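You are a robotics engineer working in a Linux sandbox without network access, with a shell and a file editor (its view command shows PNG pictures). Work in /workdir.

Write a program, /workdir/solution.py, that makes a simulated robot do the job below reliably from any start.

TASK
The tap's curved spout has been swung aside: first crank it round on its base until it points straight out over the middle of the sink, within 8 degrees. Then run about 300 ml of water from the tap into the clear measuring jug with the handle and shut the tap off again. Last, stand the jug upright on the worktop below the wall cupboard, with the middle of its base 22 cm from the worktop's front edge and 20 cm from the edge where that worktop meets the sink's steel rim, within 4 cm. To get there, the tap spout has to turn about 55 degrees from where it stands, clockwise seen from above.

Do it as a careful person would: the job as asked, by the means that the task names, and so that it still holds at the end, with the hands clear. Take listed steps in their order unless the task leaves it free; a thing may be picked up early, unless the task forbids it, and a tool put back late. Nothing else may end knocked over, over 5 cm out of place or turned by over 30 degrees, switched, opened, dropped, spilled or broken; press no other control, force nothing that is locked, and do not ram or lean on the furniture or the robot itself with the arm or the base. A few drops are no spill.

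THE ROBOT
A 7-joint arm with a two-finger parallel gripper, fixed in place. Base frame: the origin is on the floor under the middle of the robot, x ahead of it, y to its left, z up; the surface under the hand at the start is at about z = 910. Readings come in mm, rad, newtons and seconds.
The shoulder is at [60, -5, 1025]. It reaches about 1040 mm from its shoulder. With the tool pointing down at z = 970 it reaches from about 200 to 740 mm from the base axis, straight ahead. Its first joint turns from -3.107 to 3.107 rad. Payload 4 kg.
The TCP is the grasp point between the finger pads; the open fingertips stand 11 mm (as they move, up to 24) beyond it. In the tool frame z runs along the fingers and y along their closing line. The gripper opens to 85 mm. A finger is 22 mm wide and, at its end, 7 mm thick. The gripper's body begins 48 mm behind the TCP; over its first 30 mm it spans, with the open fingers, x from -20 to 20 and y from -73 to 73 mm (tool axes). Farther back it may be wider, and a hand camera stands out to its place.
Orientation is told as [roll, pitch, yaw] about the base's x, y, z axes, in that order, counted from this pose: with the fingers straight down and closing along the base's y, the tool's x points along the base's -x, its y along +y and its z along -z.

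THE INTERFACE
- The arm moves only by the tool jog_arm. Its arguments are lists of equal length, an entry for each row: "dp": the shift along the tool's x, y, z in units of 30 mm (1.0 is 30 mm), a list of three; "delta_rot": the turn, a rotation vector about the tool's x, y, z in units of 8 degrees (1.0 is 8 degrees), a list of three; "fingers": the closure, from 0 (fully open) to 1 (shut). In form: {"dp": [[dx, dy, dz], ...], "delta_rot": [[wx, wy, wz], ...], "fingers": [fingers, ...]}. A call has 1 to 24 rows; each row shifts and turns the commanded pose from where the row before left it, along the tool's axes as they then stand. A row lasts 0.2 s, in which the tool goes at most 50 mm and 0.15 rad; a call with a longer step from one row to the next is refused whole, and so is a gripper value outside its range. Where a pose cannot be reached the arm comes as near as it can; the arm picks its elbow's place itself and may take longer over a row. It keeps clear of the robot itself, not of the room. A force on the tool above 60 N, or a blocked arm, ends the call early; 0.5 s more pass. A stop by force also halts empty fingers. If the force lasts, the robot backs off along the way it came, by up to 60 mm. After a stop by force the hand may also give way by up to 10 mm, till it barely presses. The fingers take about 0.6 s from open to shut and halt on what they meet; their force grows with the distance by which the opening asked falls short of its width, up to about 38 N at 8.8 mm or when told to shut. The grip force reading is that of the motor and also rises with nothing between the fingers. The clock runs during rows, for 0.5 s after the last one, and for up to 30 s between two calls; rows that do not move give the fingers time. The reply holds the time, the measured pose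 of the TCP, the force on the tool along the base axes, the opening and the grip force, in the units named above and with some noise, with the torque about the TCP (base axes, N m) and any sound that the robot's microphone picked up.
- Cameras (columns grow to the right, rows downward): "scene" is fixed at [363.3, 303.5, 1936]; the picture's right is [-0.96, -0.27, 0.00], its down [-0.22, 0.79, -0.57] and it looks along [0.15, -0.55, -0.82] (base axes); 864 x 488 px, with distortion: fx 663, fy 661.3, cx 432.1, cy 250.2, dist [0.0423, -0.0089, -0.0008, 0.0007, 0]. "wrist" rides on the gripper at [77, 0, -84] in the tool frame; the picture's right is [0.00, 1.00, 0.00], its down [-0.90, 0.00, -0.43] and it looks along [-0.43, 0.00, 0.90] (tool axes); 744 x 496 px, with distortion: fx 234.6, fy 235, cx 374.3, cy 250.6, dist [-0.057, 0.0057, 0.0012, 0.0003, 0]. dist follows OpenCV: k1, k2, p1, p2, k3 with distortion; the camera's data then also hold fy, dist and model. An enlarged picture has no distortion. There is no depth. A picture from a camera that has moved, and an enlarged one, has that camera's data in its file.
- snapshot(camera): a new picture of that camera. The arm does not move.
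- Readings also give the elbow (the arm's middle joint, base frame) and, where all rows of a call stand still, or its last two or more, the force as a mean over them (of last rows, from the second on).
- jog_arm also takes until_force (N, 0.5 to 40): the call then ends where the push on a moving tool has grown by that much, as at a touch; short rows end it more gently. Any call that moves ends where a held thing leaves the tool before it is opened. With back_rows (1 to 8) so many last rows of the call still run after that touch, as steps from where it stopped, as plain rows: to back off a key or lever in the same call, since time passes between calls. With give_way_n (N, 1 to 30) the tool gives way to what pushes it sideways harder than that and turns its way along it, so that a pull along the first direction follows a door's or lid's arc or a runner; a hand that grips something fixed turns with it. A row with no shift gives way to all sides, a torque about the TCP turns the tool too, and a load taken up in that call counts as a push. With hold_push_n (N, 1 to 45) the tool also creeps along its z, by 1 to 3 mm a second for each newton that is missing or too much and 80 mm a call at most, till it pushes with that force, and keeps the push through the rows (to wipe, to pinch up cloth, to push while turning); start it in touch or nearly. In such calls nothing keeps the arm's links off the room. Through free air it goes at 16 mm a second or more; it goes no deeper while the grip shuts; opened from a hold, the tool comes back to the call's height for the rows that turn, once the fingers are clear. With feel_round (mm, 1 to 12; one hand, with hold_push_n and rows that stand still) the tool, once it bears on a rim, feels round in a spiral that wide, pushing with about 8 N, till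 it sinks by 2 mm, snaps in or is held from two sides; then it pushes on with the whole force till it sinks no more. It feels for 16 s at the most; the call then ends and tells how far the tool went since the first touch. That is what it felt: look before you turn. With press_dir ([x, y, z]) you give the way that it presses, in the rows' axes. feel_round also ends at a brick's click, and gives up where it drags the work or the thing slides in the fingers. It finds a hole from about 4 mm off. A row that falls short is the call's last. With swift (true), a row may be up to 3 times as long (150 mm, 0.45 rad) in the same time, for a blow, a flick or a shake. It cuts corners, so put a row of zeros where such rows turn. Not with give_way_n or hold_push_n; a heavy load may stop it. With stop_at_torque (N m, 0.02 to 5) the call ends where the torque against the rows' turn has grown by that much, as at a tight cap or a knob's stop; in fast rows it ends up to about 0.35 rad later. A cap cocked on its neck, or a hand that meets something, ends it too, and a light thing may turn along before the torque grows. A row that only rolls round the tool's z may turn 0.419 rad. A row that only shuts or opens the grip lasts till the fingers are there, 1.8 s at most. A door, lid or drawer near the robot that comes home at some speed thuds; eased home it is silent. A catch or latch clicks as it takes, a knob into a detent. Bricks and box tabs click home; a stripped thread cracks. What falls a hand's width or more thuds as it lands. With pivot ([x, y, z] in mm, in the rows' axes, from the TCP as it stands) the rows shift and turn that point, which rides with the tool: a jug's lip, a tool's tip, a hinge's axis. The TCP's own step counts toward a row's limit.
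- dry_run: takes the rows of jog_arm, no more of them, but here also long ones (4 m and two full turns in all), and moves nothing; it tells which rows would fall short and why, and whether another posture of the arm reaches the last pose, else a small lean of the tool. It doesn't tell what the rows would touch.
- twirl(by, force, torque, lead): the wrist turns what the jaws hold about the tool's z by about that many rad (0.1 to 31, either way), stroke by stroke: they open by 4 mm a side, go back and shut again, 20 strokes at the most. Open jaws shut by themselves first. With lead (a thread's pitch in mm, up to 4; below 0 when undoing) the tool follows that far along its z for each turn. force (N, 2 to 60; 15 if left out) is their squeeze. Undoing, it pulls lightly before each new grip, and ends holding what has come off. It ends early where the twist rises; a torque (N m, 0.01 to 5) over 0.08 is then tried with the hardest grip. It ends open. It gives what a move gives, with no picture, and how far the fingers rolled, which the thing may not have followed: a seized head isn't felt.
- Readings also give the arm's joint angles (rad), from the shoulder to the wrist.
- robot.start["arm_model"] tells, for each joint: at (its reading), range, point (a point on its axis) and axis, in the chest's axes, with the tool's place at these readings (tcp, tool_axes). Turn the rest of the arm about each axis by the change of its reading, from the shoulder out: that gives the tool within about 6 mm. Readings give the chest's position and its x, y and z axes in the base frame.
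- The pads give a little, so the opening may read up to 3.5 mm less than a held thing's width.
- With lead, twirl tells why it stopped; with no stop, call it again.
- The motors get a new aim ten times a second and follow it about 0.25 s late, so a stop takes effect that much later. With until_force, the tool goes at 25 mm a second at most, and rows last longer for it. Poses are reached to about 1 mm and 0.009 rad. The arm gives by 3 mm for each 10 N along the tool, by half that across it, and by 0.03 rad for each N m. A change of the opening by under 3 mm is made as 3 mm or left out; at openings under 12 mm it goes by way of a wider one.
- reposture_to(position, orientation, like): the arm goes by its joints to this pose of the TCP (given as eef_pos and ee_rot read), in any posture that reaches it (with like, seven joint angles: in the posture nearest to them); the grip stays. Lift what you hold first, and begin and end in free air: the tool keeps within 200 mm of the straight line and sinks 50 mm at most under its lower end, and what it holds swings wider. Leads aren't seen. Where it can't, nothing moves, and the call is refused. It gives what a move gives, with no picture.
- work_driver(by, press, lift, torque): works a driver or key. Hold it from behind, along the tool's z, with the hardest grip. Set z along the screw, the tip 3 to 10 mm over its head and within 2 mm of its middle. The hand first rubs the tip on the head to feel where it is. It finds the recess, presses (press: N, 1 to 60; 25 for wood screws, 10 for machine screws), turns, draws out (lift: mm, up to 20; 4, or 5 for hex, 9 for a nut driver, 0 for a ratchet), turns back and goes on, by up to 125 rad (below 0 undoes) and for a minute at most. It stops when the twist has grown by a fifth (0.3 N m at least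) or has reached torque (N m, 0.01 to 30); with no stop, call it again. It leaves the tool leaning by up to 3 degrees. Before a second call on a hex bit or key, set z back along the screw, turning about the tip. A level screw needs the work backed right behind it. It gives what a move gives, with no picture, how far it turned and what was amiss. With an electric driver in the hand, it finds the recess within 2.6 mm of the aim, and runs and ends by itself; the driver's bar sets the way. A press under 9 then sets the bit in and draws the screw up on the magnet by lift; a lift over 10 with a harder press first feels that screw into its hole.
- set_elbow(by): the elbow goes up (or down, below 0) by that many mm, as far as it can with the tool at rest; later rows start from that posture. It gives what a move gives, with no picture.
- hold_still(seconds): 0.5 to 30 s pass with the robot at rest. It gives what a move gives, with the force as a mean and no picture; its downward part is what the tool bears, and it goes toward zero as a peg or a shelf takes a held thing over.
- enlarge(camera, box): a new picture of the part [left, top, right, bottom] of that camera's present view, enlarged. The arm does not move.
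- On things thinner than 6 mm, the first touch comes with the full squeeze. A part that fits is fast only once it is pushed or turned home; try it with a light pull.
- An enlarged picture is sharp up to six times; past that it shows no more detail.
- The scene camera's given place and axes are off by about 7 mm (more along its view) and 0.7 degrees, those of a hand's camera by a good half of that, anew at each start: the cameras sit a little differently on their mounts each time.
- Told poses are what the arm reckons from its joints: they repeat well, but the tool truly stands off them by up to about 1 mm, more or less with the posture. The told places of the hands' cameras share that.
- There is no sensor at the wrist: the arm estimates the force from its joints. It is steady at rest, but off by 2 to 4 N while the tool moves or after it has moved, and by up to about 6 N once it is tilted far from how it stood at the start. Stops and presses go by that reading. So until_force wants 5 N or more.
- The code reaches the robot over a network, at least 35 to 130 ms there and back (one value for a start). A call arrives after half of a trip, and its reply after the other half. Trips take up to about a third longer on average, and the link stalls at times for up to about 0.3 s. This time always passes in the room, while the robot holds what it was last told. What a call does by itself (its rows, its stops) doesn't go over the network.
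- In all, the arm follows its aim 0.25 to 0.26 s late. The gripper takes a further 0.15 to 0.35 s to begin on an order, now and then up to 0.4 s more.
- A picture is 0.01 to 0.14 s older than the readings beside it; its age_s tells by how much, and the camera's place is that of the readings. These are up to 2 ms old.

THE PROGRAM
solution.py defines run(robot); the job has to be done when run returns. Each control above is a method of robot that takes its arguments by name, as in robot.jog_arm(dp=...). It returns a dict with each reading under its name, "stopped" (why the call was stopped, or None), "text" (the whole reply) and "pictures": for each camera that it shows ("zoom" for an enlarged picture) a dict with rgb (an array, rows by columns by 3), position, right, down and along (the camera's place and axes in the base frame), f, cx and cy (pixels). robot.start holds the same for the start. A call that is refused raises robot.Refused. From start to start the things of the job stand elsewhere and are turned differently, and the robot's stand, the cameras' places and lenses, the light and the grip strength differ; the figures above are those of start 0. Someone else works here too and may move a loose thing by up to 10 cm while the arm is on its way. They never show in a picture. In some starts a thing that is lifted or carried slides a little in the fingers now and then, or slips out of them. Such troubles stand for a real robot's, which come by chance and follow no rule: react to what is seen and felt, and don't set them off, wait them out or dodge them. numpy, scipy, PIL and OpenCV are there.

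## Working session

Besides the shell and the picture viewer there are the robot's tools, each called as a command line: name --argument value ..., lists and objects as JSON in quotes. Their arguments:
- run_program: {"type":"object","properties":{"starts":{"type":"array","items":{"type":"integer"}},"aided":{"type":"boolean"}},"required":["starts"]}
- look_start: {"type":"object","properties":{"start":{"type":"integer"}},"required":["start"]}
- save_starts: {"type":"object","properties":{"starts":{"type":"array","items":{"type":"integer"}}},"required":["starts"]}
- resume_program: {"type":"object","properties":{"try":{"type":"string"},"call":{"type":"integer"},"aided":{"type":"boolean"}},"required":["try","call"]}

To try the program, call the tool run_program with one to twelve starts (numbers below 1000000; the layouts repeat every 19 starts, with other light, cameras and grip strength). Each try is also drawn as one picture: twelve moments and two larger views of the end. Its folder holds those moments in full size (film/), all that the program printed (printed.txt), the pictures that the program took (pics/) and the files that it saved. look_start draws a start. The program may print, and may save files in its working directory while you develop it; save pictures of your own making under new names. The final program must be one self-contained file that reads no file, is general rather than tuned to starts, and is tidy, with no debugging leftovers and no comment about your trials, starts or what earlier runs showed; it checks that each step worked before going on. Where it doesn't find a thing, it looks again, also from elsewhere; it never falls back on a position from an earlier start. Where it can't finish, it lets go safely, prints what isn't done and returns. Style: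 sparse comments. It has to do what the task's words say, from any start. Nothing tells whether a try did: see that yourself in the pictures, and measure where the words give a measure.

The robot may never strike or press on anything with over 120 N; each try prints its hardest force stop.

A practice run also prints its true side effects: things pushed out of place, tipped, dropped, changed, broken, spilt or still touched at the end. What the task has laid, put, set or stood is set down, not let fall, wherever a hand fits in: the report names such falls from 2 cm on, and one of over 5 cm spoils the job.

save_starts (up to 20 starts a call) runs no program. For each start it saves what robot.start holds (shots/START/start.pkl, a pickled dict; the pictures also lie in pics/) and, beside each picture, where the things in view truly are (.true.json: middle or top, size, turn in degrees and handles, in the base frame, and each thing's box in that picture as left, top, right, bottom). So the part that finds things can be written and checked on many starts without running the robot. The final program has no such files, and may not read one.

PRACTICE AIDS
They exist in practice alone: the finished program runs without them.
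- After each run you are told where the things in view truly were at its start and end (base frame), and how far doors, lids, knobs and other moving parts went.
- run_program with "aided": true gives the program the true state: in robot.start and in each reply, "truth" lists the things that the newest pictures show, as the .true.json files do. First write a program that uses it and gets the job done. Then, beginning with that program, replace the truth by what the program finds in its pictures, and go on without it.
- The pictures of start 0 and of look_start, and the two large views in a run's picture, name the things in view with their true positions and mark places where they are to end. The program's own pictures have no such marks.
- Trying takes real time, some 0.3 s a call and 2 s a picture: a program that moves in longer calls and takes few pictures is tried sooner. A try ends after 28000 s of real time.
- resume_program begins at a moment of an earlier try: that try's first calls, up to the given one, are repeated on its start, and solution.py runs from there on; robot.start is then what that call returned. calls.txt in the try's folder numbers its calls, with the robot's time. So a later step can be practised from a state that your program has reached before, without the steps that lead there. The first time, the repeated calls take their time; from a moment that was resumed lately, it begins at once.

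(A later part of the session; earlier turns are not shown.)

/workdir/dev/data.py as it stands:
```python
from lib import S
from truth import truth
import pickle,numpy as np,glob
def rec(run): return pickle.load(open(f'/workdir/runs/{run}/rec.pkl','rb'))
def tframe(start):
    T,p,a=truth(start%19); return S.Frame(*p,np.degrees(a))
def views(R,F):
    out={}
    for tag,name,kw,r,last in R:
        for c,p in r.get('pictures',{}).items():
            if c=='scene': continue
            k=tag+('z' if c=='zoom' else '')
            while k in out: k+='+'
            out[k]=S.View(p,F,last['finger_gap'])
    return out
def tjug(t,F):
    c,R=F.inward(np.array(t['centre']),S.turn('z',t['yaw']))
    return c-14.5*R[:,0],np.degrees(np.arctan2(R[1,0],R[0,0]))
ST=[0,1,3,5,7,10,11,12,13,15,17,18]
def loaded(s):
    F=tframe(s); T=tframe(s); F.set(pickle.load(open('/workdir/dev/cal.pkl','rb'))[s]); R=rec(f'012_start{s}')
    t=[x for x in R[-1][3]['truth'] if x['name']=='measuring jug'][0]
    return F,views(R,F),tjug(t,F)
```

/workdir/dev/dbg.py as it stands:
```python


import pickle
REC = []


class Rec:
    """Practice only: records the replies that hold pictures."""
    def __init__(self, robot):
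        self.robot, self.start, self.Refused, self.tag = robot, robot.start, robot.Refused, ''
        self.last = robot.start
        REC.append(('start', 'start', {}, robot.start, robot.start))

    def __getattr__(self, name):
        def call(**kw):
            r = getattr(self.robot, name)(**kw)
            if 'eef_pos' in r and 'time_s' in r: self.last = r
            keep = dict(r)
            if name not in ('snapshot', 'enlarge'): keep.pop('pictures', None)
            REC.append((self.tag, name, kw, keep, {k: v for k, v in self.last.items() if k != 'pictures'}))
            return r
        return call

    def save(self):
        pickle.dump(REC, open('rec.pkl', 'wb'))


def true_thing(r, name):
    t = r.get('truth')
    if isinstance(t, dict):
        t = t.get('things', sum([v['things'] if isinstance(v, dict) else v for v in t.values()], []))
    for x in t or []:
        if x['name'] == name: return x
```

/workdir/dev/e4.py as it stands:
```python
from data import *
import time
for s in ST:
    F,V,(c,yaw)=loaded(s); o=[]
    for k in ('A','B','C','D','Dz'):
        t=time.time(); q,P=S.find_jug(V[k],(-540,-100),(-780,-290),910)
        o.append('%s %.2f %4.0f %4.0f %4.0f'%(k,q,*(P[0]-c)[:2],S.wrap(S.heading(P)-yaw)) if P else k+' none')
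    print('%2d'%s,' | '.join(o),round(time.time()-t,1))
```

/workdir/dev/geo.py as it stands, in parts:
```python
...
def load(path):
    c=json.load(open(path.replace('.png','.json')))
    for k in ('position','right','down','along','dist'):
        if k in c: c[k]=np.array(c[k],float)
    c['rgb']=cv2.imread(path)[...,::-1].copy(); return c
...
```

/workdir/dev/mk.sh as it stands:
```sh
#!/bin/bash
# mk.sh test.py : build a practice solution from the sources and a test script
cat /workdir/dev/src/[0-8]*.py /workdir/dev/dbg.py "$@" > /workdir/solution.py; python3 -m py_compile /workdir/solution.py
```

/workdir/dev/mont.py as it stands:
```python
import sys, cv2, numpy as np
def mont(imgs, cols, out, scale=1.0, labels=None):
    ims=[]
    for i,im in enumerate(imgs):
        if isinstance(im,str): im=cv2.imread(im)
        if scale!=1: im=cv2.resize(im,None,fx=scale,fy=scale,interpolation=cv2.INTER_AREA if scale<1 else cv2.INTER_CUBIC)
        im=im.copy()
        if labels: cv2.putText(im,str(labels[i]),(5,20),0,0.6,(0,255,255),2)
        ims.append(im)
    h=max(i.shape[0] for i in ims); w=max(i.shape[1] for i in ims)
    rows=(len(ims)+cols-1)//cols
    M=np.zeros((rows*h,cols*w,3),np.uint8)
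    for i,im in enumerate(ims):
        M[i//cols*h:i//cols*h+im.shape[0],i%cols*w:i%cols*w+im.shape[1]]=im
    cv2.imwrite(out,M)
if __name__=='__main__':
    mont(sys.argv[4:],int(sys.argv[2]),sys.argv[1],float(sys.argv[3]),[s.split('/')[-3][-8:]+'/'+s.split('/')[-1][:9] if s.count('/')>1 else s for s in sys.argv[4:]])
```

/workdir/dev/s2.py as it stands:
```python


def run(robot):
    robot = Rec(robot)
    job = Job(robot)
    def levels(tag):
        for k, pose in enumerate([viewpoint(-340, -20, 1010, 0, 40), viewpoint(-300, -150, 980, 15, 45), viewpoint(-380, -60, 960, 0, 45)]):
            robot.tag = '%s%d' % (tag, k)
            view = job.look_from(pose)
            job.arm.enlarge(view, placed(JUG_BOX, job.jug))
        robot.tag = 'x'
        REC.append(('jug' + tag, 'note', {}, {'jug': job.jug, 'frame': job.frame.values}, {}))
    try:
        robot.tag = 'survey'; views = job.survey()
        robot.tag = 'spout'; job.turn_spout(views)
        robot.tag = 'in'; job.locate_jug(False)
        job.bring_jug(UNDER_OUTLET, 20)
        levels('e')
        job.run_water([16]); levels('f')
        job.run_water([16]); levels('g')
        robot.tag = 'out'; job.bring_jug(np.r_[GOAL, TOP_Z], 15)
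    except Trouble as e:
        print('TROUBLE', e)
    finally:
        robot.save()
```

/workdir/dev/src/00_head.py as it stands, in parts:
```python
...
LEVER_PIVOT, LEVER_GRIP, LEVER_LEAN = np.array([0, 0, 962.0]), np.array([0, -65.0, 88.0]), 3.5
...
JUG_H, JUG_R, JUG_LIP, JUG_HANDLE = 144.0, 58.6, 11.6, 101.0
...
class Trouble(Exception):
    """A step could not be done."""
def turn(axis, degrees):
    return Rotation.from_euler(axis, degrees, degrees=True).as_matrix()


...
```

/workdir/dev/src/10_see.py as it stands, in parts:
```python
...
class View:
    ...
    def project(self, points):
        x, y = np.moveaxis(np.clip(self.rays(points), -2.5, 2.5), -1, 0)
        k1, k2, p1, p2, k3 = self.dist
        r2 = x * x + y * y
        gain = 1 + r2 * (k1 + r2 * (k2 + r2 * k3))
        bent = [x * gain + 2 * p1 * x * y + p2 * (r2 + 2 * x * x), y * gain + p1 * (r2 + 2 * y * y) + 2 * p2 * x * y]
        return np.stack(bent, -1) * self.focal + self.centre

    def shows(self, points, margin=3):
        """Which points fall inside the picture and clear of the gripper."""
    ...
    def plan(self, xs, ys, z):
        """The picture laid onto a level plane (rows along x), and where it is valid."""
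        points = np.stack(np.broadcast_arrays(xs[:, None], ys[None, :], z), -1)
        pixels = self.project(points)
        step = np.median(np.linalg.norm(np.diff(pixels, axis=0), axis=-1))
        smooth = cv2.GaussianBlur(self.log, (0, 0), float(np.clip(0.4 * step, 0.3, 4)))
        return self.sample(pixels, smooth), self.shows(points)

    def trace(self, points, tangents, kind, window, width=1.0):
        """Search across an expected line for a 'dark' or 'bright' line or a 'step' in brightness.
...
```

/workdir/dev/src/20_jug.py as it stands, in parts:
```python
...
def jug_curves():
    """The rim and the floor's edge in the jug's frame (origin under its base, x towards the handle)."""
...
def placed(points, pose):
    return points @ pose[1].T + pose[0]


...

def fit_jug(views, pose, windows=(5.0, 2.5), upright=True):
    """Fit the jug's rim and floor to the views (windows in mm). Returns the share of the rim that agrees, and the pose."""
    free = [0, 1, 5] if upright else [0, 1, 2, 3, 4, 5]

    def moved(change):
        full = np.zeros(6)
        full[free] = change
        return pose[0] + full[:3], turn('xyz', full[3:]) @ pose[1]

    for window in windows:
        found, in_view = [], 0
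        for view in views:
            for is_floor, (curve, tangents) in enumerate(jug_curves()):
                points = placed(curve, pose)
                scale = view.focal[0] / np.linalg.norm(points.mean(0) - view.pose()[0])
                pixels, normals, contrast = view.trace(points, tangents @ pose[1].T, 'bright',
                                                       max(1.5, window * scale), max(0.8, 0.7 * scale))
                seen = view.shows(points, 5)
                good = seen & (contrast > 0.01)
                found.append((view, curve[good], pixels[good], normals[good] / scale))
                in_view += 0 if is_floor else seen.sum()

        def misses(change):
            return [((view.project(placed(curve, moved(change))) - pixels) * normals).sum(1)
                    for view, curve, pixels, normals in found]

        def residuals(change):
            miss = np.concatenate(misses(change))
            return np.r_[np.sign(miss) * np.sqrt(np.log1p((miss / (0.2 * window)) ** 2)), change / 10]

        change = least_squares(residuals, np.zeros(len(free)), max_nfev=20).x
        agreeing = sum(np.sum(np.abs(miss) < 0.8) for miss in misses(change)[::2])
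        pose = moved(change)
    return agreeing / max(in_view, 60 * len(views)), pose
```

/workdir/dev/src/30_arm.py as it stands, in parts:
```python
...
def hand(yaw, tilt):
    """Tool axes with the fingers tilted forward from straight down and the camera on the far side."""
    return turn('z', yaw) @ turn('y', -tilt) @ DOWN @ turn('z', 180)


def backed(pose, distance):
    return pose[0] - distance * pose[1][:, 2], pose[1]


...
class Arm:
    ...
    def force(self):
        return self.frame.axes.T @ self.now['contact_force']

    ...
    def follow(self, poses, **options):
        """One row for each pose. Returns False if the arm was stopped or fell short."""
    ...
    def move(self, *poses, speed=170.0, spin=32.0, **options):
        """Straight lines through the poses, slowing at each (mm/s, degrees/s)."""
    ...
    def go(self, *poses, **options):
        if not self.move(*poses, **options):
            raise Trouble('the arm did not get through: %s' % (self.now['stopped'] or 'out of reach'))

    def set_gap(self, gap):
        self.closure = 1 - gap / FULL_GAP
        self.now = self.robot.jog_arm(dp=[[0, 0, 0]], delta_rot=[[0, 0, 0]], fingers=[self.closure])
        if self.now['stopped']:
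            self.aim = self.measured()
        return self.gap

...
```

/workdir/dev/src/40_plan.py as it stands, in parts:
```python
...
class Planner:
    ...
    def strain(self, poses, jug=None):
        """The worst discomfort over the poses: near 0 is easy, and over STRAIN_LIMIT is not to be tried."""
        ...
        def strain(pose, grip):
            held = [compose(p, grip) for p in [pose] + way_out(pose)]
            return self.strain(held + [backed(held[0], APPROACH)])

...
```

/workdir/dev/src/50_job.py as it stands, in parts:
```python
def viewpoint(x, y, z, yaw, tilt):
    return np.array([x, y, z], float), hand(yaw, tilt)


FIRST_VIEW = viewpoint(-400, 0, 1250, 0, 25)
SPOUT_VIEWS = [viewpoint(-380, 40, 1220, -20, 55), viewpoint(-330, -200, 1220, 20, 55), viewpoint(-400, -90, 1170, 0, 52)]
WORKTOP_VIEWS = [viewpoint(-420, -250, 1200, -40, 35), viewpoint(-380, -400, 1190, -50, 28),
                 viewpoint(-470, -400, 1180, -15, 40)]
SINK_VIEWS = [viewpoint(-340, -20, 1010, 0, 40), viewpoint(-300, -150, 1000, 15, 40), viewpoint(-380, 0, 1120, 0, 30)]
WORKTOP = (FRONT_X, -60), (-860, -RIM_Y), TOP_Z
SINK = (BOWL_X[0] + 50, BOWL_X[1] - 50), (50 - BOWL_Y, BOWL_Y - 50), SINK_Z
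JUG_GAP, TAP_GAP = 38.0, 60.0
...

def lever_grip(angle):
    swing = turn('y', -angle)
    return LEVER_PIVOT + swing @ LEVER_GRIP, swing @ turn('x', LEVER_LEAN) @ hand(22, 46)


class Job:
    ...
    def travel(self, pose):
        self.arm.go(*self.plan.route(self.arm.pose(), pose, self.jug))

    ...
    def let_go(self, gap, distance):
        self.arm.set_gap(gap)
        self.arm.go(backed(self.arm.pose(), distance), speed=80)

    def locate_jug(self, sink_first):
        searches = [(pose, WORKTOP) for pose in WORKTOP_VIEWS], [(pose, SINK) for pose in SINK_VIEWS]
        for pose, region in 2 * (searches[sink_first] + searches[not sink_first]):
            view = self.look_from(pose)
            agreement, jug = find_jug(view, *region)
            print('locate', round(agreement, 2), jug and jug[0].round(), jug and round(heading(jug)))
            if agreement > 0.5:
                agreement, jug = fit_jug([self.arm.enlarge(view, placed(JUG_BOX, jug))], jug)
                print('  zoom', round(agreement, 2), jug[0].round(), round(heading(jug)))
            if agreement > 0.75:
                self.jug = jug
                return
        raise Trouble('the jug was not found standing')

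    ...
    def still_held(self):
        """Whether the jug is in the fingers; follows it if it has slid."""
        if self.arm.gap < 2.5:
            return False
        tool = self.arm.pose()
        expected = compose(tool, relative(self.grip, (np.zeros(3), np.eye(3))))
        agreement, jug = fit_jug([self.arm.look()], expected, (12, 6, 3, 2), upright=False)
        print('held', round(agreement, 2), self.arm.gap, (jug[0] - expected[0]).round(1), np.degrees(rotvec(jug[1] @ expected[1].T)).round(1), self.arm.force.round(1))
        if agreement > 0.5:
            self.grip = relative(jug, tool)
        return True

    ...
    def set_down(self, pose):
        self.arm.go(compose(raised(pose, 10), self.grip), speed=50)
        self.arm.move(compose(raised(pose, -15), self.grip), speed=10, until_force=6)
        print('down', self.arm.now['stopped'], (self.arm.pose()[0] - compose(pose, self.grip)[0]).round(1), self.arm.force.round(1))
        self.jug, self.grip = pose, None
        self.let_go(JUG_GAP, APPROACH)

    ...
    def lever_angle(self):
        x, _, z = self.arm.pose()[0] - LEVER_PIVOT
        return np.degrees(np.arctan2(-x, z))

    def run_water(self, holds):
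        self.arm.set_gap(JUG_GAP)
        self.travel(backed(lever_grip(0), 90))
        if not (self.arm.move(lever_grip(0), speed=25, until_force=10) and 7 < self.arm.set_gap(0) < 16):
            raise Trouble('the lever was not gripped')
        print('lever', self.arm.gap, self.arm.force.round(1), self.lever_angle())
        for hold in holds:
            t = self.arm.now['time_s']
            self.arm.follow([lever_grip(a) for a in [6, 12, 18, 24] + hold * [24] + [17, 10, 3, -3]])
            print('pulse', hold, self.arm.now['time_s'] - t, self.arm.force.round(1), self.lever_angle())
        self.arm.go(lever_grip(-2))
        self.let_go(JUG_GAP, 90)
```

```bash
cd /workdir/dev; python3 - <<'E'
s=open('src/50_job.py').read()
s=s.replace("SINK_VIEWS = [viewpoint(-340, -20, 1010, 0, 40), viewpoint(-300, -150, 1000, 15, 40), viewpoint(-380, 0, 1120, 0, 30)]","SINK_VIEWS = [viewpoint(-360, -40, 1000, 0, 20), viewpoint(-300, -160, 970, 20, 30), viewpoint(-370, 0, 1080, 0, 15)]")
s=s.replace("viewpoint(-330, -200, 1220, 20, 55)","viewpoint(-330, -200, 1220, 5, 52)")
s=s.replace("""def lever_grip(angle):
    swing = turn('y', -angle)
    return LEVER_PIVOT + swing @ LEVER_GRIP, swing @ turn('x', LEVER_LEAN) @ hand(22, 46)""","""def lever_grip(angle, axes):
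    swing = turn('y', -angle)
    return LEVER_PIVOT + swing @ LEVER_GRIP, swing @ turn('x', LEVER_LEAN) @ axes""")
a=s.index("    def run_water"); s=s[:a]+'''    def run_water(self, holds):
        axes = min((hand(yaw, tilt) for yaw in (10, 15, 20) for tilt in (50, 53, 56)),
                   key=lambda axes: self.plan.strain([lever_grip(a, axes) for a in (-3, 24)]))
        self.arm.set_gap(JUG_GAP)
        self.travel(backed(lever_grip(0, axes), 70))
        if not (self.arm.move(lever_grip(0, axes), speed=25, until_force=10) and 7 < self.arm.set_gap(0) < 16):
            raise Trouble('the lever was not gripped')
        print('lever', self.arm.gap, self.arm.force.round(1), self.lever_angle())
        for hold in holds:
            t = self.arm.now['time_s']
            self.arm.follow([lever_grip(a, axes) for a in [6, 12, 18, 24] + hold * [24] + [17, 10, 3, -3]])
            print('pulse', hold, self.arm.now['time_s'] - t, self.arm.force.round(1), self.lever_angle())
        self.arm.go(lever_grip(-2, axes))
        self.let_go(JUG_GAP, 70)
'''
open('src/50_job.py','w').write(s)
s=open('s2.py').read()
s=s.replace("[viewpoint(-340, -20, 1010, 0, 40), viewpoint(-300, -150, 980, 15, 45), viewpoint(-380, -60, 960, 0, 45)]","[viewpoint(-360, -40, 1000, 0, 20), viewpoint(-300, -160, 970, 20, 30), viewpoint(-385, -60, 965, 0, 15)]")
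open('s2.py','w').write(s)
E
./mk.sh s2.py
```

```text
(no output)
```

run_program --starts '[0]' --aided true

```text
start 0: the program crashed; ended at 75 s after 39 calls; force stops 0; side effects: none; picture: runs/013_start0/film.png
truly, at the start (base frame, mm): tap spout middle [733.0, -144.0, 1182.0], turned to 55.0 degrees (shut 0.0, open 60.0); measuring jug middle [492.0, -425.0, 982.0], turned -53.0 degrees; right sink unit worktop top [538.0, -752.0, 910.0], turned -90.0 degrees
truly, at the end (base frame, mm): tap spout middle [700.0, -81.0, 1182.0], turned to 0.7 degrees (shut 0.0, open 60.0); measuring jug middle [598.0, -73.0, 812.0], turned 27.0 degrees; right sink unit worktop top [538.0, -752.0, 910.0], turned -90.0 degrees; tap lever middle [778.0, -140.0, 982.0], turned to -0.0 degrees (shut 0.0, open 40.0); plug middle [772.0, 110.0, 926.0], turned -90.0 degrees; soap pump bottle middle [728.0, -540.0, 991.0], turned 90.0 degrees
truly, parts that move: tap spout turns from 0 (shut) to 60 (open) degrees: 55 at the start, 0.7 to 55.3 on the way, 0.7 at the end; soap pump slides from 0 (shut) to 13 (open) mm: -0 at the start, -0 to -0 on the way, -0 at the end; tap lever turns from 0 (shut) to 40 (open) degrees: -0 at the start, -0 to -0 on the way, -0 at the end
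spout 55.0 1.5030968
spout 2.5 1.7781804
locate 0.92 [-296. -332.  910.] -51
  zoom 0.99 [-296. -332.  910.] -53
stayed 0.75 [ 0.4 -0.6  0. ] -9.5
stayed 0.88 [0.4 0.1 0. ] -10.5
held 0.82 5.7 [ 1.8 -1.1  1.2] [  0.5  -1.  -13. ] [-1.3 -1.3  0. ]
held 0.6 5.7 [ 0.5 -1.1 -1. ] [-0.3  0.1 -1.7] [-1.2 -0.7 -0.7]
held 0.78 5.2 [11.1  7.4  3.7] [ 3.  -4.8  6.1] [ 0.3  1.7 -0.1]
held 0.55 5.2 [-4.1 -8.   2.1] [-4.4  1.5  7.2] [ 1.2  0.4 -0.1]
down stopped in row 8: the force on the tool changed by as much as was asked; the commanded pose now lies on the row's line, as far along as the tool got [ 2.  -0.6  5.3] [-1.4  0.1  2.5]
Traceback (most recent call last):
  File "solution.py", line 863, in run
    job.bring_jug(UNDER_OUTLET, 20)
    ~~~~~~~~~~~~~^^^^^^^^^^^^^^^^^^
  File "solution.py", line 793, in bring_jug
    self.locate_jug(sink_first)
    ~~~~~~~~~~~~~~~^^^^^^^^^^^^
  File "solution.py", line 707, in locate_jug
    for pose, region in 2 * (searches[sink_first] + searches[not sink_first]):
                             ~~~~~~~~^^^^^^^^^^^^
TypeError: tuple indices must be integers or slices, not numpy.bool
```

```bash
cd /workdir/dev; python3 - <<'E'
s=open('src/20_jug.py').read()
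s=s[:s.index("def fit_jug")]+'''def fit_jug(views, pose, windows=(5.0, 2.5), upright=True):
    """Fit the jug's rim and floor to the views (windows in mm). Returns the share of the rim that agrees, and the pose."""
    free = [0, 1, 5] if upright else [0, 1, 2, 3, 4, 5]
    for window in windows:
        rows, in_view, centre = [], 0, placed(np.array([0, 0, JUG_H]), pose)
        for view in views:
            for on_rim, (curve, tangents) in zip((True, False), jug_curves()):
                points = placed(curve, pose)
                scale = view.focal[0] / np.linalg.norm(points.mean(0) - view.pose()[0])
                pixels, normals, contrast = view.trace(points, tangents @ pose[1].T, 'bright',
                                                       max(1.5, window * scale), max(0.8, 0.7 * scale))
                motions = [*np.eye(3), *(np.cross(np.radians(axis), points - centre) for axis in np.eye(3))]
                targets = [view.project(points + 0.1 * motion) for motion in motions] + [pixels]
                shifts = ((np.array(targets) - view.project(points)) * normals).sum(2).T / scale
                seen = view.shows(points, 5)
                rows.append(np.c_[10 * shifts[:, free], shifts[:, -1], np.full(len(points), on_rim)][seen & (contrast > 0.01)])
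                in_view += on_rim * seen.sum()
        rows = np.vstack(rows)
        slopes, wanted, change = rows[:, :-2], rows[:, -2], np.zeros(6)
        for soft in window * np.geomspace(0.6, 0.2, 10):
            weighted = slopes.T / (soft ** 2 + (wanted - slopes @ change[free]) ** 2)
            change[free] = np.linalg.solve(weighted @ slopes + np.eye(len(free)) / 25, weighted @ wanted)
        axes = Rotation.from_rotvec(change[3:], degrees=True).as_matrix() @ pose[1]
        pose = centre + change[:3] - JUG_H * axes[:, 2], axes
    agreeing = np.sum(rows[:, -1] * (np.abs(wanted - slopes @ change[free]) < 0.8))
    return agreeing / max(in_view, 45 * len(views)), pose
'''
open('src/20_jug.py','w').write(s)
s=open('src/50_job.py').read()
s=s.replace("""        searches = [(pose, WORKTOP) for pose in WORKTOP_VIEWS], [(pose, SINK) for pose in SINK_VIEWS]
        for pose, region in 2 * (searches[sink_first] + searches[not sink_first]):""","""        on_top, below = [(pose, WORKTOP) for pose in WORKTOP_VIEWS], [(pose, SINK) for pose in SINK_VIEWS]
        for pose, region in 2 * (below + on_top if sink_first else on_top + below):""")
open('src/50_job.py','w').write(s)
E
python3 e4.py; ls ../runs/013_start0/pics | grep png | tr '\n' ' '; cd ..; python3 dev/mont.py view/a.png 3 0.8 $(ls runs/013_start0/pics/*.png | tail -9)
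```

```text
 0 A 0.97    0    0   -0 | B 0.91   -2    4   -2 | C 1.00   -1    0   -1 | D 0.62   -0   -0   60 | Dz 0.62   -0   -0   64 0.4
 1 A 1.00   -1    1   -0 | B 0.88   -1    2    0 | C 1.00   -1   -0   -0 | D 1.00   -1   -0   -0 | Dz 1.00   -2   -0   -1 0.5
 3 A 0.98   -1    0   -1 | B 0.83   -1    3   -0 | C 1.00   -1    0   -0 | D 1.00   -0    1   -1 | Dz 1.00   -1    0   -1 0.3
 5 A 1.00    1   -0    0 | B 0.67    2    1    1 | C 1.00    0   -1    0 | D 1.00   -0   -2    0 | Dz 1.00   -1   -2    0 0.4
 7 A 0.99    0    0    1 | B 1.00    1    0    1 | C 0.99   -0    1    1 | D 1.00   -1    0    1 | Dz 1.00   -2    0    1 0.5
10 A 1.00   -2    0   -0 | B 0.97   -2    1    0 | C 1.00   -2   -0   -0 | D 1.00   -1   -1   -1 | Dz 1.00   -2   -1   -1 0.5
11 A 0.97    1    2    0 | B 0.81    2    3    1 | C 1.00   -0    1   -0 | D 1.00   -1    0    0 | Dz 1.00   -1    0    0 0.4
12 A 1.00   -1    2    0 | B 0.79   -0    3   -1 | C 1.00   -1    1   -0 | D 1.00   -2    1   -0 | Dz 1.00   -2    1   -0 0.4
13 A 1.00   -1    1   -0 | B 0.73   -0    3   -2 | C 1.00   -0    1    0 | D 1.00   -1   -0    1 | Dz 1.00   -1   -0    1 0.5
15 A 0.99    1    1   -0 | B 0.79    1    2   -1 | C 1.00    0   -0   -0 | D 0.90    0   -1   -0 | Dz 0.91    0   -1    0 0.5
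17 A 0.20  123  136 -101 | B 0.76   -1    2   -1 | C 1.00   -1   -0   -1 | D 1.00   -1   -0   -1 | Dz 0.96   -1   -1   -1 0.5
18 A 0.99   -1    1   -0 | B 0.93   -0    2    0 | C 1.00   -1    1   -0 | D 1.00   -0    0    1 | Dz 1.00   -1    0    1 0.3
000_scene.png 000_wrist.png 003_wrist.png 005_wrist.png 008_wrist.png 020_wrist.png 022_wrist.png 025_wrist.png 026_zoom.png 029_wrist.png 032_wrist.png 037_wrist.png 040_wrist.png 042_wrist.png 044_wrist.png 
```

View /workdir/view/a.png

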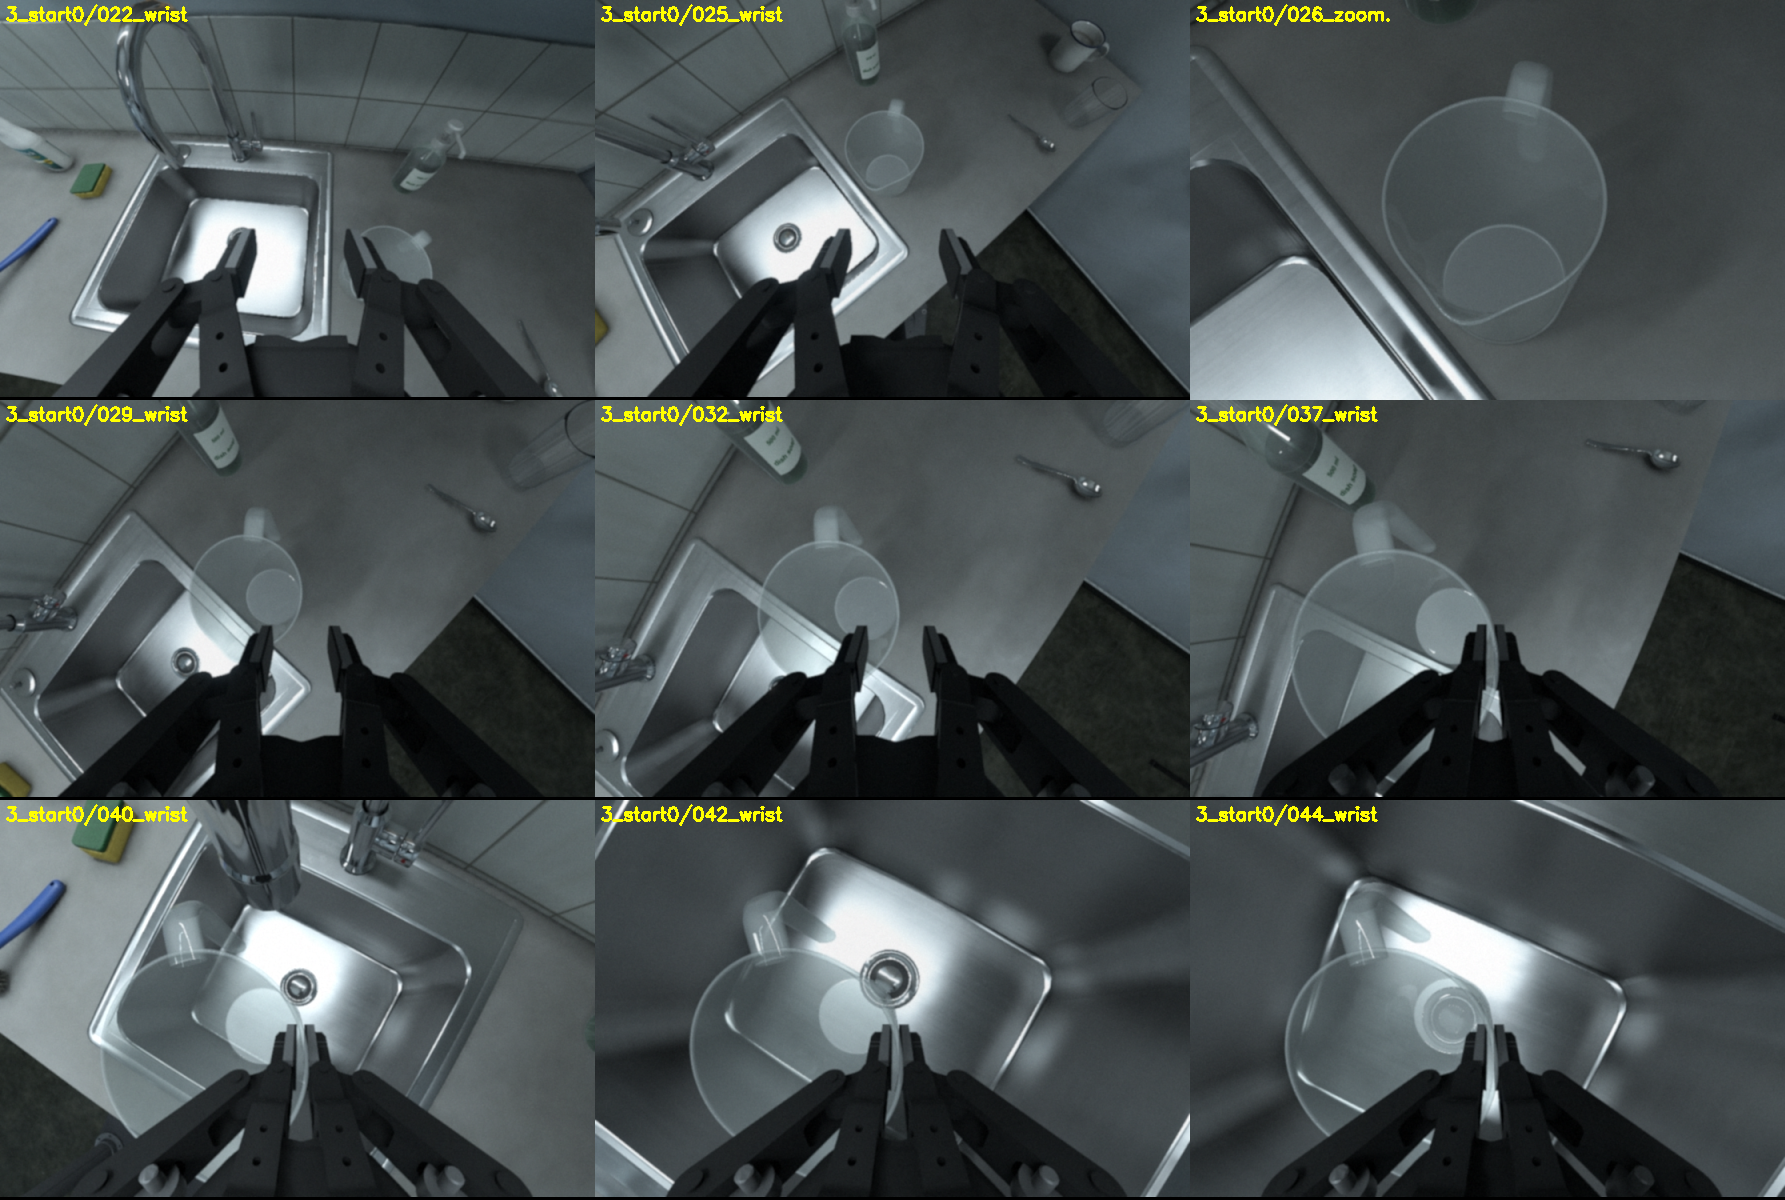

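```bash
cd /workdir/dev; sed -i "s/        print('held', round(agreement, 2)/        REC.append(('held', 'note', {}, {'expected': expected, 'frame': self.frame.values}, {}))\n        print('held', round(agreement, 2)/; s/print('down', self.arm.now\['stopped'\],/print('down', bool(self.arm.now['stopped']),/" src/50_job.py; ./mk.sh s2.py
```

```text
(no output)
```

run_program --starts '[0,7,13]' --aided true

```text
start 0: the program ran to its end; ended at 181 s after 112 calls; force stops 0; side effects: none; picture: runs/014_start0/film.png
truly, at the start (base frame, mm): tap spout middle [733.0, -144.0, 1182.0], turned to 55.0 degrees (shut 0.0, open 60.0); measuring jug middle [492.0, -425.0, 982.0], turned -53.0 degrees; right sink unit worktop top [538.0, -752.0, 910.0], turned -90.0 degrees
truly, at the end (base frame, mm): tap spout middle [700.0, -81.0, 1182.0], turned to 1.0 degrees (shut 0.0, open 60.0); measuring jug middle [443.0, -564.0, 982.0], turned -98.0 degrees; right sink unit worktop top [538.0, -752.0, 910.0], turned -90.0 degrees; soap pump middle [719.0, -540.0, 1104.0], slid to -0.0 (shut 0.0, open 13.0)
truly, parts that move: tap spout turns from 0 (shut) to 60 (open) degrees: 55 at the start, 1 to 55.4 on the way, 1 at the end; soap pump slides from 0 (shut) to 13 (open) mm: -0 at the start, -0 to -0 on the way, -0 at the end; tap lever turns from 0 (shut) to 40 (open) degrees: -0 at the start, -0 to -0 on the way, 0 at the end
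spout 55.0 1.1902264
spout 55.0 1.6776366
spout 2.5 1.4940048
locate 0.98 [-296. -332.  910.] -53
  zoom 1.0 [-297. -332.  910.] -53
stayed 0.77 [ 0.2 -0.4  0. ] -2.6
stayed 0.84 [0.1 0.1 0. ] 0.6
held 0.96 6.0 [-0.3 -0.3  0.5] [ 0.4 -0.9 -0. ] [-1.5  0.5  0.7]
held 0.73 6.0 [ 0.6 -0.  -0.5] [-0.1  0.1  0.1] [-0.3 -0.4 -1.2]
held 0.94 6.0 [-0.1 -0.7  0.5] [0.1 0.  0.1] [-2.   0.6 -0.6]
held 0.58 6.0 [-9.3 -5.1 -0.4] [-5.2  4.8  0.9] [0.1 0.1 1.5]
down True [ 1.4 -0.9  3.9] [-0.7 -0.5  2. ]
locate 0.62 [-184.   -1.  740.] -5
  zoom 0.71 [-184.   -2.  740.] -3
locate 0.57 [-183.   -3.  740.] 1
  zoom 0.86 [-183.   -3.  740.] -2
lever 11.2 [0.9 0.4 0.2] 0.5995816059046924
pulse 16 5.5 [-7.8  0.8  3.8] 0.3410950011886537
lever 11.2 [0.1 1.  2.4] 0.7963879004535119
pulse 16 5.599999999999994 [-10.1   0.9   4.2] 0.5316996010815089
stayed 0.6 [2.5 1.3 0. ] -1.3
stayed 0.78 [-1.2 -0.5  0. ] 2.3
held 0.88 6.0 [-1.5  1.9 -0.3] [ 2.8  1.9 -1.8] [-0.2 -0.1 -2. ]
held 0.92 6.0 [-0.1 -0.3 -2. ] [-1.1 -0.6 -0.2] [ 0.8 -0.1 -3.9]
held 0.8 5.7 [ 0.7 -0.2  0. ] [-0.2 -0.2 -0.4] [-1.3  1.  -3.2]
held 1.0 5.7 [ 1.4  2.  -0.4] [ 0.3 -0.2 -1.8] [-1.4  0.3 -1. ]
down True [-2.1  1.3 -3.1] [-1.3 -0.1 -0.2]
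locate 0.93 [-333. -467.  910.] -98
  zoom 1.0 [-334. -468.  910.] -98

start 7: the program ran to its end; ended at 204 s after 126 calls; force stops 0; side effects: jug tipped; spilled 43 ml or g; jug was dropped, not set down; something was spilt; picture: runs/014_start7/film.png
truly, at the start (base frame, mm): tap spout middle [691.0, 417.0, 1182.0], turned to 55.0 degrees (shut 0.0, open 60.0); measuring jug middle [711.0, -142.0, 982.0], turned -98.0 degrees; right sink unit worktop top [983.0, -152.0, 910.0], turned -45.0 degrees
truly, at the end (base frame, mm): tap spout middle [623.0, 438.0, 1182.0], turned to 0.7 degrees (shut 0.0, open 60.0); measuring jug middle [525.0, 444.0, 788.0], turned 57.0 degrees; right sink unit worktop top [983.0, -152.0, 910.0], turned -45.0 degrees; teaspoon middle [847.0, -284.0, 917.0], turned -130.0 degrees; soap pump middle [961.0, 126.0, 1104.0], slid to -0.0 (shut 0.0, open 13.0); soap pump collar middle [967.0, 133.0, 997.0], turned 135.0 degrees
truly, parts that move: tap spout turns from 0 (shut) to 60 (open) degrees: 55 at the start, 0.6 to 55.1 on the way, 0.7 at the end; soap pump slides from 0 (shut) to 13 (open) mm: -0 at the start, -0 to -0 on the way, -0 at the end; tap lever turns from 0 (shut) to 40 (open) degrees: -0 at the start, -0 to 0.1 on the way, 0 at the end
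spout 54.5 1.2354232
spout 55.0 1.6520556
spout 1.5 2.004936
locate 1.0 [-415. -464.  910.] -142
  zoom 1.0 [-415. -464.  910.] -143
stayed 0.95 [-0.9  0.2  0. ] 0.1
stayed 0.97 [0.8 0.5 0. ] 1.9
held 0.98 6.0 [-2.4  0.8 -0.9] [-0.3 -1.  -1.8] [ 1.1  0.5 -3.9]
held 0.71 5.5 [7.7 1.7 1. ] [ 0.9 -4.2  2.3] [-0.3 -0.3 -3. ]
held 0.94 5.3 [ 4.2  2.8 -3. ] [ 0.7 -1.6 -6.4] [-0.1  0.2 -0.3]
held 0.78 5.3 [-4.7 -9.1  3.2] [-3.9  2.8  7. ] [ 1.3  0.6 -3.3]
down True [ 0.3 -1.5  5.3] [ 1.2  0.9 -0.6]
locate 0.68 [-194.    3.  740.] -42
  zoom 0.78 [-194.    3.  740.] -42
lever 11.3 [ 2.4 -0.8 -2. ] 1.4988042781299815
pulse 16 5.5 [-9.8 -0.9 -1.3] 0.8160595134765006
lever 11.3 [ 1.5 -2.9 -1.3] 1.681049341938744
pulse 16 5.400000000000006 [-10.2  -2.1  -1.2] 0.9982619130874704
stayed 0.79 [0.3 1.3 0. ] -2.3
stayed 0.77 [ 0.6 -0.3  0. ] -0.2
held 0.33 5.5 [1.  3.8 4. ] [ 0.3 -0.4  0. ] [ 0.3  0.3 -6.1]
held 0.4 5.5 [ -1.9  -3.4 -16.2] [-0.9  1.1 -0. ] [ 1.2 -0.5 -6.3]
held 0.28 5.5 [2.4 5.6 4.9] [ 1.1 -1.   0. ] [ 1.1  0.6 -5.9]
lost time_s: 165.4
eef_pos: [653.5, 97.8, 1075.3]
ee_rot: [0.073, 0.534, -2.712]
contact_force: [-1.4, 1.4, -1.3]
torque: [-0.14, -0.11, -0.14]
finger_gap: 0.0
gripper_force: 21.9
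joint angles: [0.941, 0.73, 1.564, 1.52, -1.155, 1.267, 1.058]
elbow: [236.8, 224.0, 1333.9]
joints allow a turn about the tool's z of: [4.189, -2.443]
chest position: [-0.1, 0.1, 1024.7]
chest axes: [[1.0, 0.0, 0.0], [0.0, 1.0, 0.0], [0.0, 0.0, 1.0]]
heard: thud
stopped in row 17: the held thing left the tool; the commanded pose is now the measured one
locate 0.28 [-248.   53.  740.] -132
locate 0.31 [-238.   -0.  740.] -133
locate 0.17 [-208.  -87.  740.] 140
locate 0.29 [-289. -795.  910.] 116
locate 0.32 [-499. -495.  910.] 50
locate 0.22 [ -74. -399.  910.] -40
locate 0.23 [-223.  -88.  740.] 132
locate 0.27 [-238.   -0.  740.] -133
locate 0.29 [-202.   46.  740.] -134
locate 0.36 [-288. -797.  910.] 114
locate 0.26 [-500. -496.  910.] 50
locate 0.21 [ -75. -399.  910.] -39
TROUBLE the jug was not found standing

start 13: the program ran to its end; ended at 90 s after 54 calls; force stops 0; side effects: none; picture: runs/014_start13/film.png
truly, at the start (base frame, mm): tap spout middle [691.0, 488.0, 1182.0], turned to 55.0 degrees (shut 0.0, open 60.0); measuring jug middle [765.0, 66.0, 982.0], turned -174.0 degrees; right sink unit worktop top [983.0, -81.0, 910.0], turned -45.0 degrees
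truly, at the end (base frame, mm): tap spout middle [623.0, 508.0, 1182.0], turned to 0.9 degrees (shut 0.0, open 60.0); measuring jug middle [541.0, 418.0, 812.0], turned -117.0 degrees; right sink unit worktop top [983.0, -81.0, 910.0], turned -45.0 degrees; tap lever middle [720.0, 522.0, 982.0], turned to -0.0 degrees (shut 0.0, open 40.0); plug middle [539.0, 694.0, 926.0], turned -45.0 degrees; soap pump bottle middle [967.0, 204.0, 991.0], turned 135.0 degrees
truly, parts that move: tap spout turns from 0 (shut) to 60 (open) degrees: 55 at the start, 0.9 to 55 on the way, 0.9 at the end; soap pump slides from 0 (shut) to 13 (open) mm: -0 at the start, -0 to -0 on the way, -0 at the end; tap lever turns from 0 (shut) to 40 (open) degrees: -0 at the start, -0 to -0 on the way, -0 at the end
spout 54.5 1.3889298
spout 2.0 1.710474
locate 1.0 [-280. -422.  910.] 141
  zoom 1.0 [-280. -422.  910.] 141
stayed 1.0 [ 0.4 -1.1  0. ] 0.3
stayed 0.88 [-0.   0.6  0. ] -0.3
held 1.0 5.9 [ 0.1 -1.4  0.3] [ 0.3 -1.  -0.8] [-0.4  1.1 -0.6]
held 0.71 5.9 [ 0.3 -0.2  0.4] [0.1 0.2 0.5] [ 0.   0.3 -1.2]
held 0.92 5.9 [ 0.2 -0.7  0.1] [-0.1 -0.1 -0.1] [-0.7 -0.4  0. ]
held 0.83 5.9 [-8.7 -4.2 -1.6] [-5.5  5.3  3.6] [ 0.3  1.3 -2.5]
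down True [ 0.2 -1.9  3.4] [-1.6  0.6  1. ]
locate 0.74 [-187.   -3.  740.] -162
  zoom 0.78 [-186.   -4.  740.] -162
TROUBLE the lever was not gripped
```

```bash
cd /workdir; cat > dev/show.py <<'E'
import sys,pickle,numpy as np
R=pickle.load(open(f'/workdir/runs/{sys.argv[1]}/rec.pkl','rb')); a,b=int(sys.argv[2]),int(sys.argv[3])
n=0
for tag,name,kw,r,last in R:
    if name in('note','start'): continue
    n+=1
    if a<=n<=b:
        j=[(t['centre'],t.get('tilt'),t['yaw']) for t in r.get('truth',[]) if t['name']=='measuring jug']
        if 'time_s' in r: print(n,tag,name,len(kw.get('dp',[])),r['time_s'],r['eef_pos'],r['contact_force'],r['finger_gap'],r['gripper_force'],(r['stopped'] or '')[:60])
        else: print(n,tag,name,j)
E
python3 dev/show.py 014_start7 75 96; python3 dev/show.py 014_start13 50 56; ls runs/014_start7/pics | grep png | tr '\n' ' '
```

```text
75 x jog_arm 24 130.5 [721.6, 446.3, 1052.4] [-5.7, -8.7, -1.2] 11.3 26.5 
76 x jog_arm 2 131.5 [721.4, 446.1, 1052.3] [-5.6, -5.9, -0.8] 11.3 26.8 
77 x jog_arm 1 133.1 [721.4, 446.2, 1052.3] [-1.4, -0.8, -1.5] 37.7 0.1 
78 x jog_arm 6 134.9 [690.8, 400.6, 1099.1] [0.7, 1.9, -3.3] 37.7 0.1 
79 g0 jog_arm 15 138.6 [447.5, 209.5, 997.7] [1.6, 1.5, 0.8] 37.7 0.1 
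80 g0 snapshot [([553.0, 362.0, 812.0], 0, 4.0)]
81 g0 enlarge [([553.0, 362.0, 812.0], 0, 4.0)]
82 g1 jog_arm 6 140.7 [576.2, 168.3, 968.8] [-0.9, 1.3, -0.9] 37.7 0.0 
83 g1 snapshot [([553.0, 362.0, 812.0], 0, 4.0)]
84 g1 enlarge [([553.0, 362.0, 812.0], 0, 4.0)]
85 g2 jog_arm 5 142.6 [445.4, 177.8, 963.3] [0.4, 1.6, -1.1] 37.7 0.1 
86 g2 snapshot [([553.0, 362.0, 812.0], 0, 4.0)]
87 g2 enlarge [([553.0, 362.0, 812.0], 0, 4.0)]
88 out jog_arm 1 144.1 [445.5, 177.8, 963.2] [0.5, 1.6, -1.2] 37.7 0.0 
89 out jog_arm 15 147.9 [475.5, 413.0, 955.7] [1.4, 0.1, 0.1] 37.7 0.0 
90 out snapshot [([553.0, 362.0, 812.0], 0, 4.0)]
91 out jog_arm 11 150.8 [500.4, 416.4, 917.1] [-0.1, 0.8, 0.4] 37.7 0.1 
92 out snapshot [([553.0, 362.0, 812.0], 0, 4.0)]
93 out jog_arm 13 154.1 [529.2, 416.7, 869.7] [-0.9, 1.4, -1.1] 37.7 0.0 
94 out jog_arm 1 155.4 [529.1, 416.4, 870.3] [-0.9, 1.3, -0.3] 7.2 27.2 
95 out jog_arm 3 156.8 [528.3, 415.9, 894.7] [0.0, 0.4, -6.1] 5.5 25.8 
96 out snapshot [([555.0, 361.0, 814.0], 1, 7.0)]
50 e2 snapshot [([541.0, 418.0, 812.0], 0, -117.0)]
51 e2 enlarge [([541.0, 418.0, 812.0], 0, -117.0)]
52 x jog_arm 1 84.8 [446.7, 249.8, 963.5] [1.2, 0.3, -0.9] 38.0 0.0 
53 x jog_arm 16 88.8 [691.7, 470.1, 1091.1] [-3.1, -1.3, -0.4] 38.0 0.1 
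54 x jog_arm 15 90.1 [697.2, 475.3, 1083.6] [-2.8, -0.4, 0.4] 38.0 0.1 
000_scene.png 000_wrist.png 003_wrist.png 005_wrist.png 008_wrist.png 010_wrist.png 023_wrist.png 025_wrist.png 028_wrist.png 029_zoom.png 033_wrist.png 035_wrist.png 040_wrist.png 043_wrist.png 045_wrist.png 047_wrist.png 055_wrist.png 056_zoom.png 058_wrist.png 059_zoom.png 062_wrist.png 063_zoom.png 065_wrist.png 066_zoom.png 079_wrist.png 080_zoom.png 082_wrist.png 083_zoom.png 085_wrist.png 086_zoom.png 099_wrist.png 100_zoom.png 102_wrist.png 103_zoom.png 105_wrist.png 106_zoom.png 110_wrist.png 112_wrist.png 117_wrist.png 119_wrist.png 121_wrist.png 126_wrist.png 128_wrist.png 131_wrist.png 133_wrist.png 135_wrist.png 138_wrist.png 140_wrist.png 142_wrist.png 145_wrist.png 147_wrist.png 149_wrist.png 151_wrist.png 
```

```bash
cd /workdir; python3 dev/show.py 014_start7 96 103; python3 - <<'E'
import pickle
R=pickle.load(open('runs/014_start13/rec.pkl','rb')); print(R[-1][3]['text'])
E
cd runs/014_start7/pics; python3 ../../../dev/mont.py /workdir/view/a.png 3 0.8 103_zoom.png 100_zoom.png 117_wrist.png 119_wrist.png 121_wrist.png 126_wrist.png
```

```text
96 out snapshot [([555.0, 361.0, 814.0], 1, 7.0)]
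97 out jog_arm 6 158.7 [466.7, 354.4, 909.5] [1.2, 0.5, -6.3] 5.5 25.8 
98 out snapshot [([493.0, 299.0, 829.0], 1, 7.0)]
99 out jog_arm 10 161.5 [466.2, 352.8, 1074.5] [0.3, 1.2, -5.9] 5.5 25.7 
100 out snapshot [([493.0, 299.0, 990.0], 1, 8.0)]
101 out jog_arm 24 165.4 [653.5, 97.8, 1075.3] [-1.4, 1.4, -1.3] 0.0 21.9 stopped in row 17: the held thing left the tool; the command
102 out jog_arm 1 166.8 [653.3, 97.5, 1075.4] [-0.3, 0.7, -2.0] 37.9 0.1 
103 out jog_arm 9 169.4 [449.4, 210.8, 1000.2] [-0.4, 0.1, -0.2] 37.9 0.0 
time_s: 90.1
eef_pos: [697.2, 475.3, 1083.6]
ee_rot: [-0.107, 0.937, -2.272]
contact_force: [-2.8, -0.4, 0.4]
torque: [-0.03, -0.41, -0.35]
finger_gap: 38.0
gripper_force: 0.1
joint angles: [3.061, -1.131, 1.569, 1.194, 1.323, 0.801, -0.278]
elbow: [438.0, -19.0, 1210.2]
out of reach, approached as far as the arm can: row 4 (row 4: joint 1 at its end (1 is at the shoulder); short by 7.0 mm and 0.0 rad)
joints allow a turn about the tool's z of: [2.793, -3.316]
chest position: [0.1, 0.1, 1024.7]
chest axes: [[1.0, 0.0, 0.0], [0.0, 1.0, 0.0], [0.0, 0.0, 1.0]]
```

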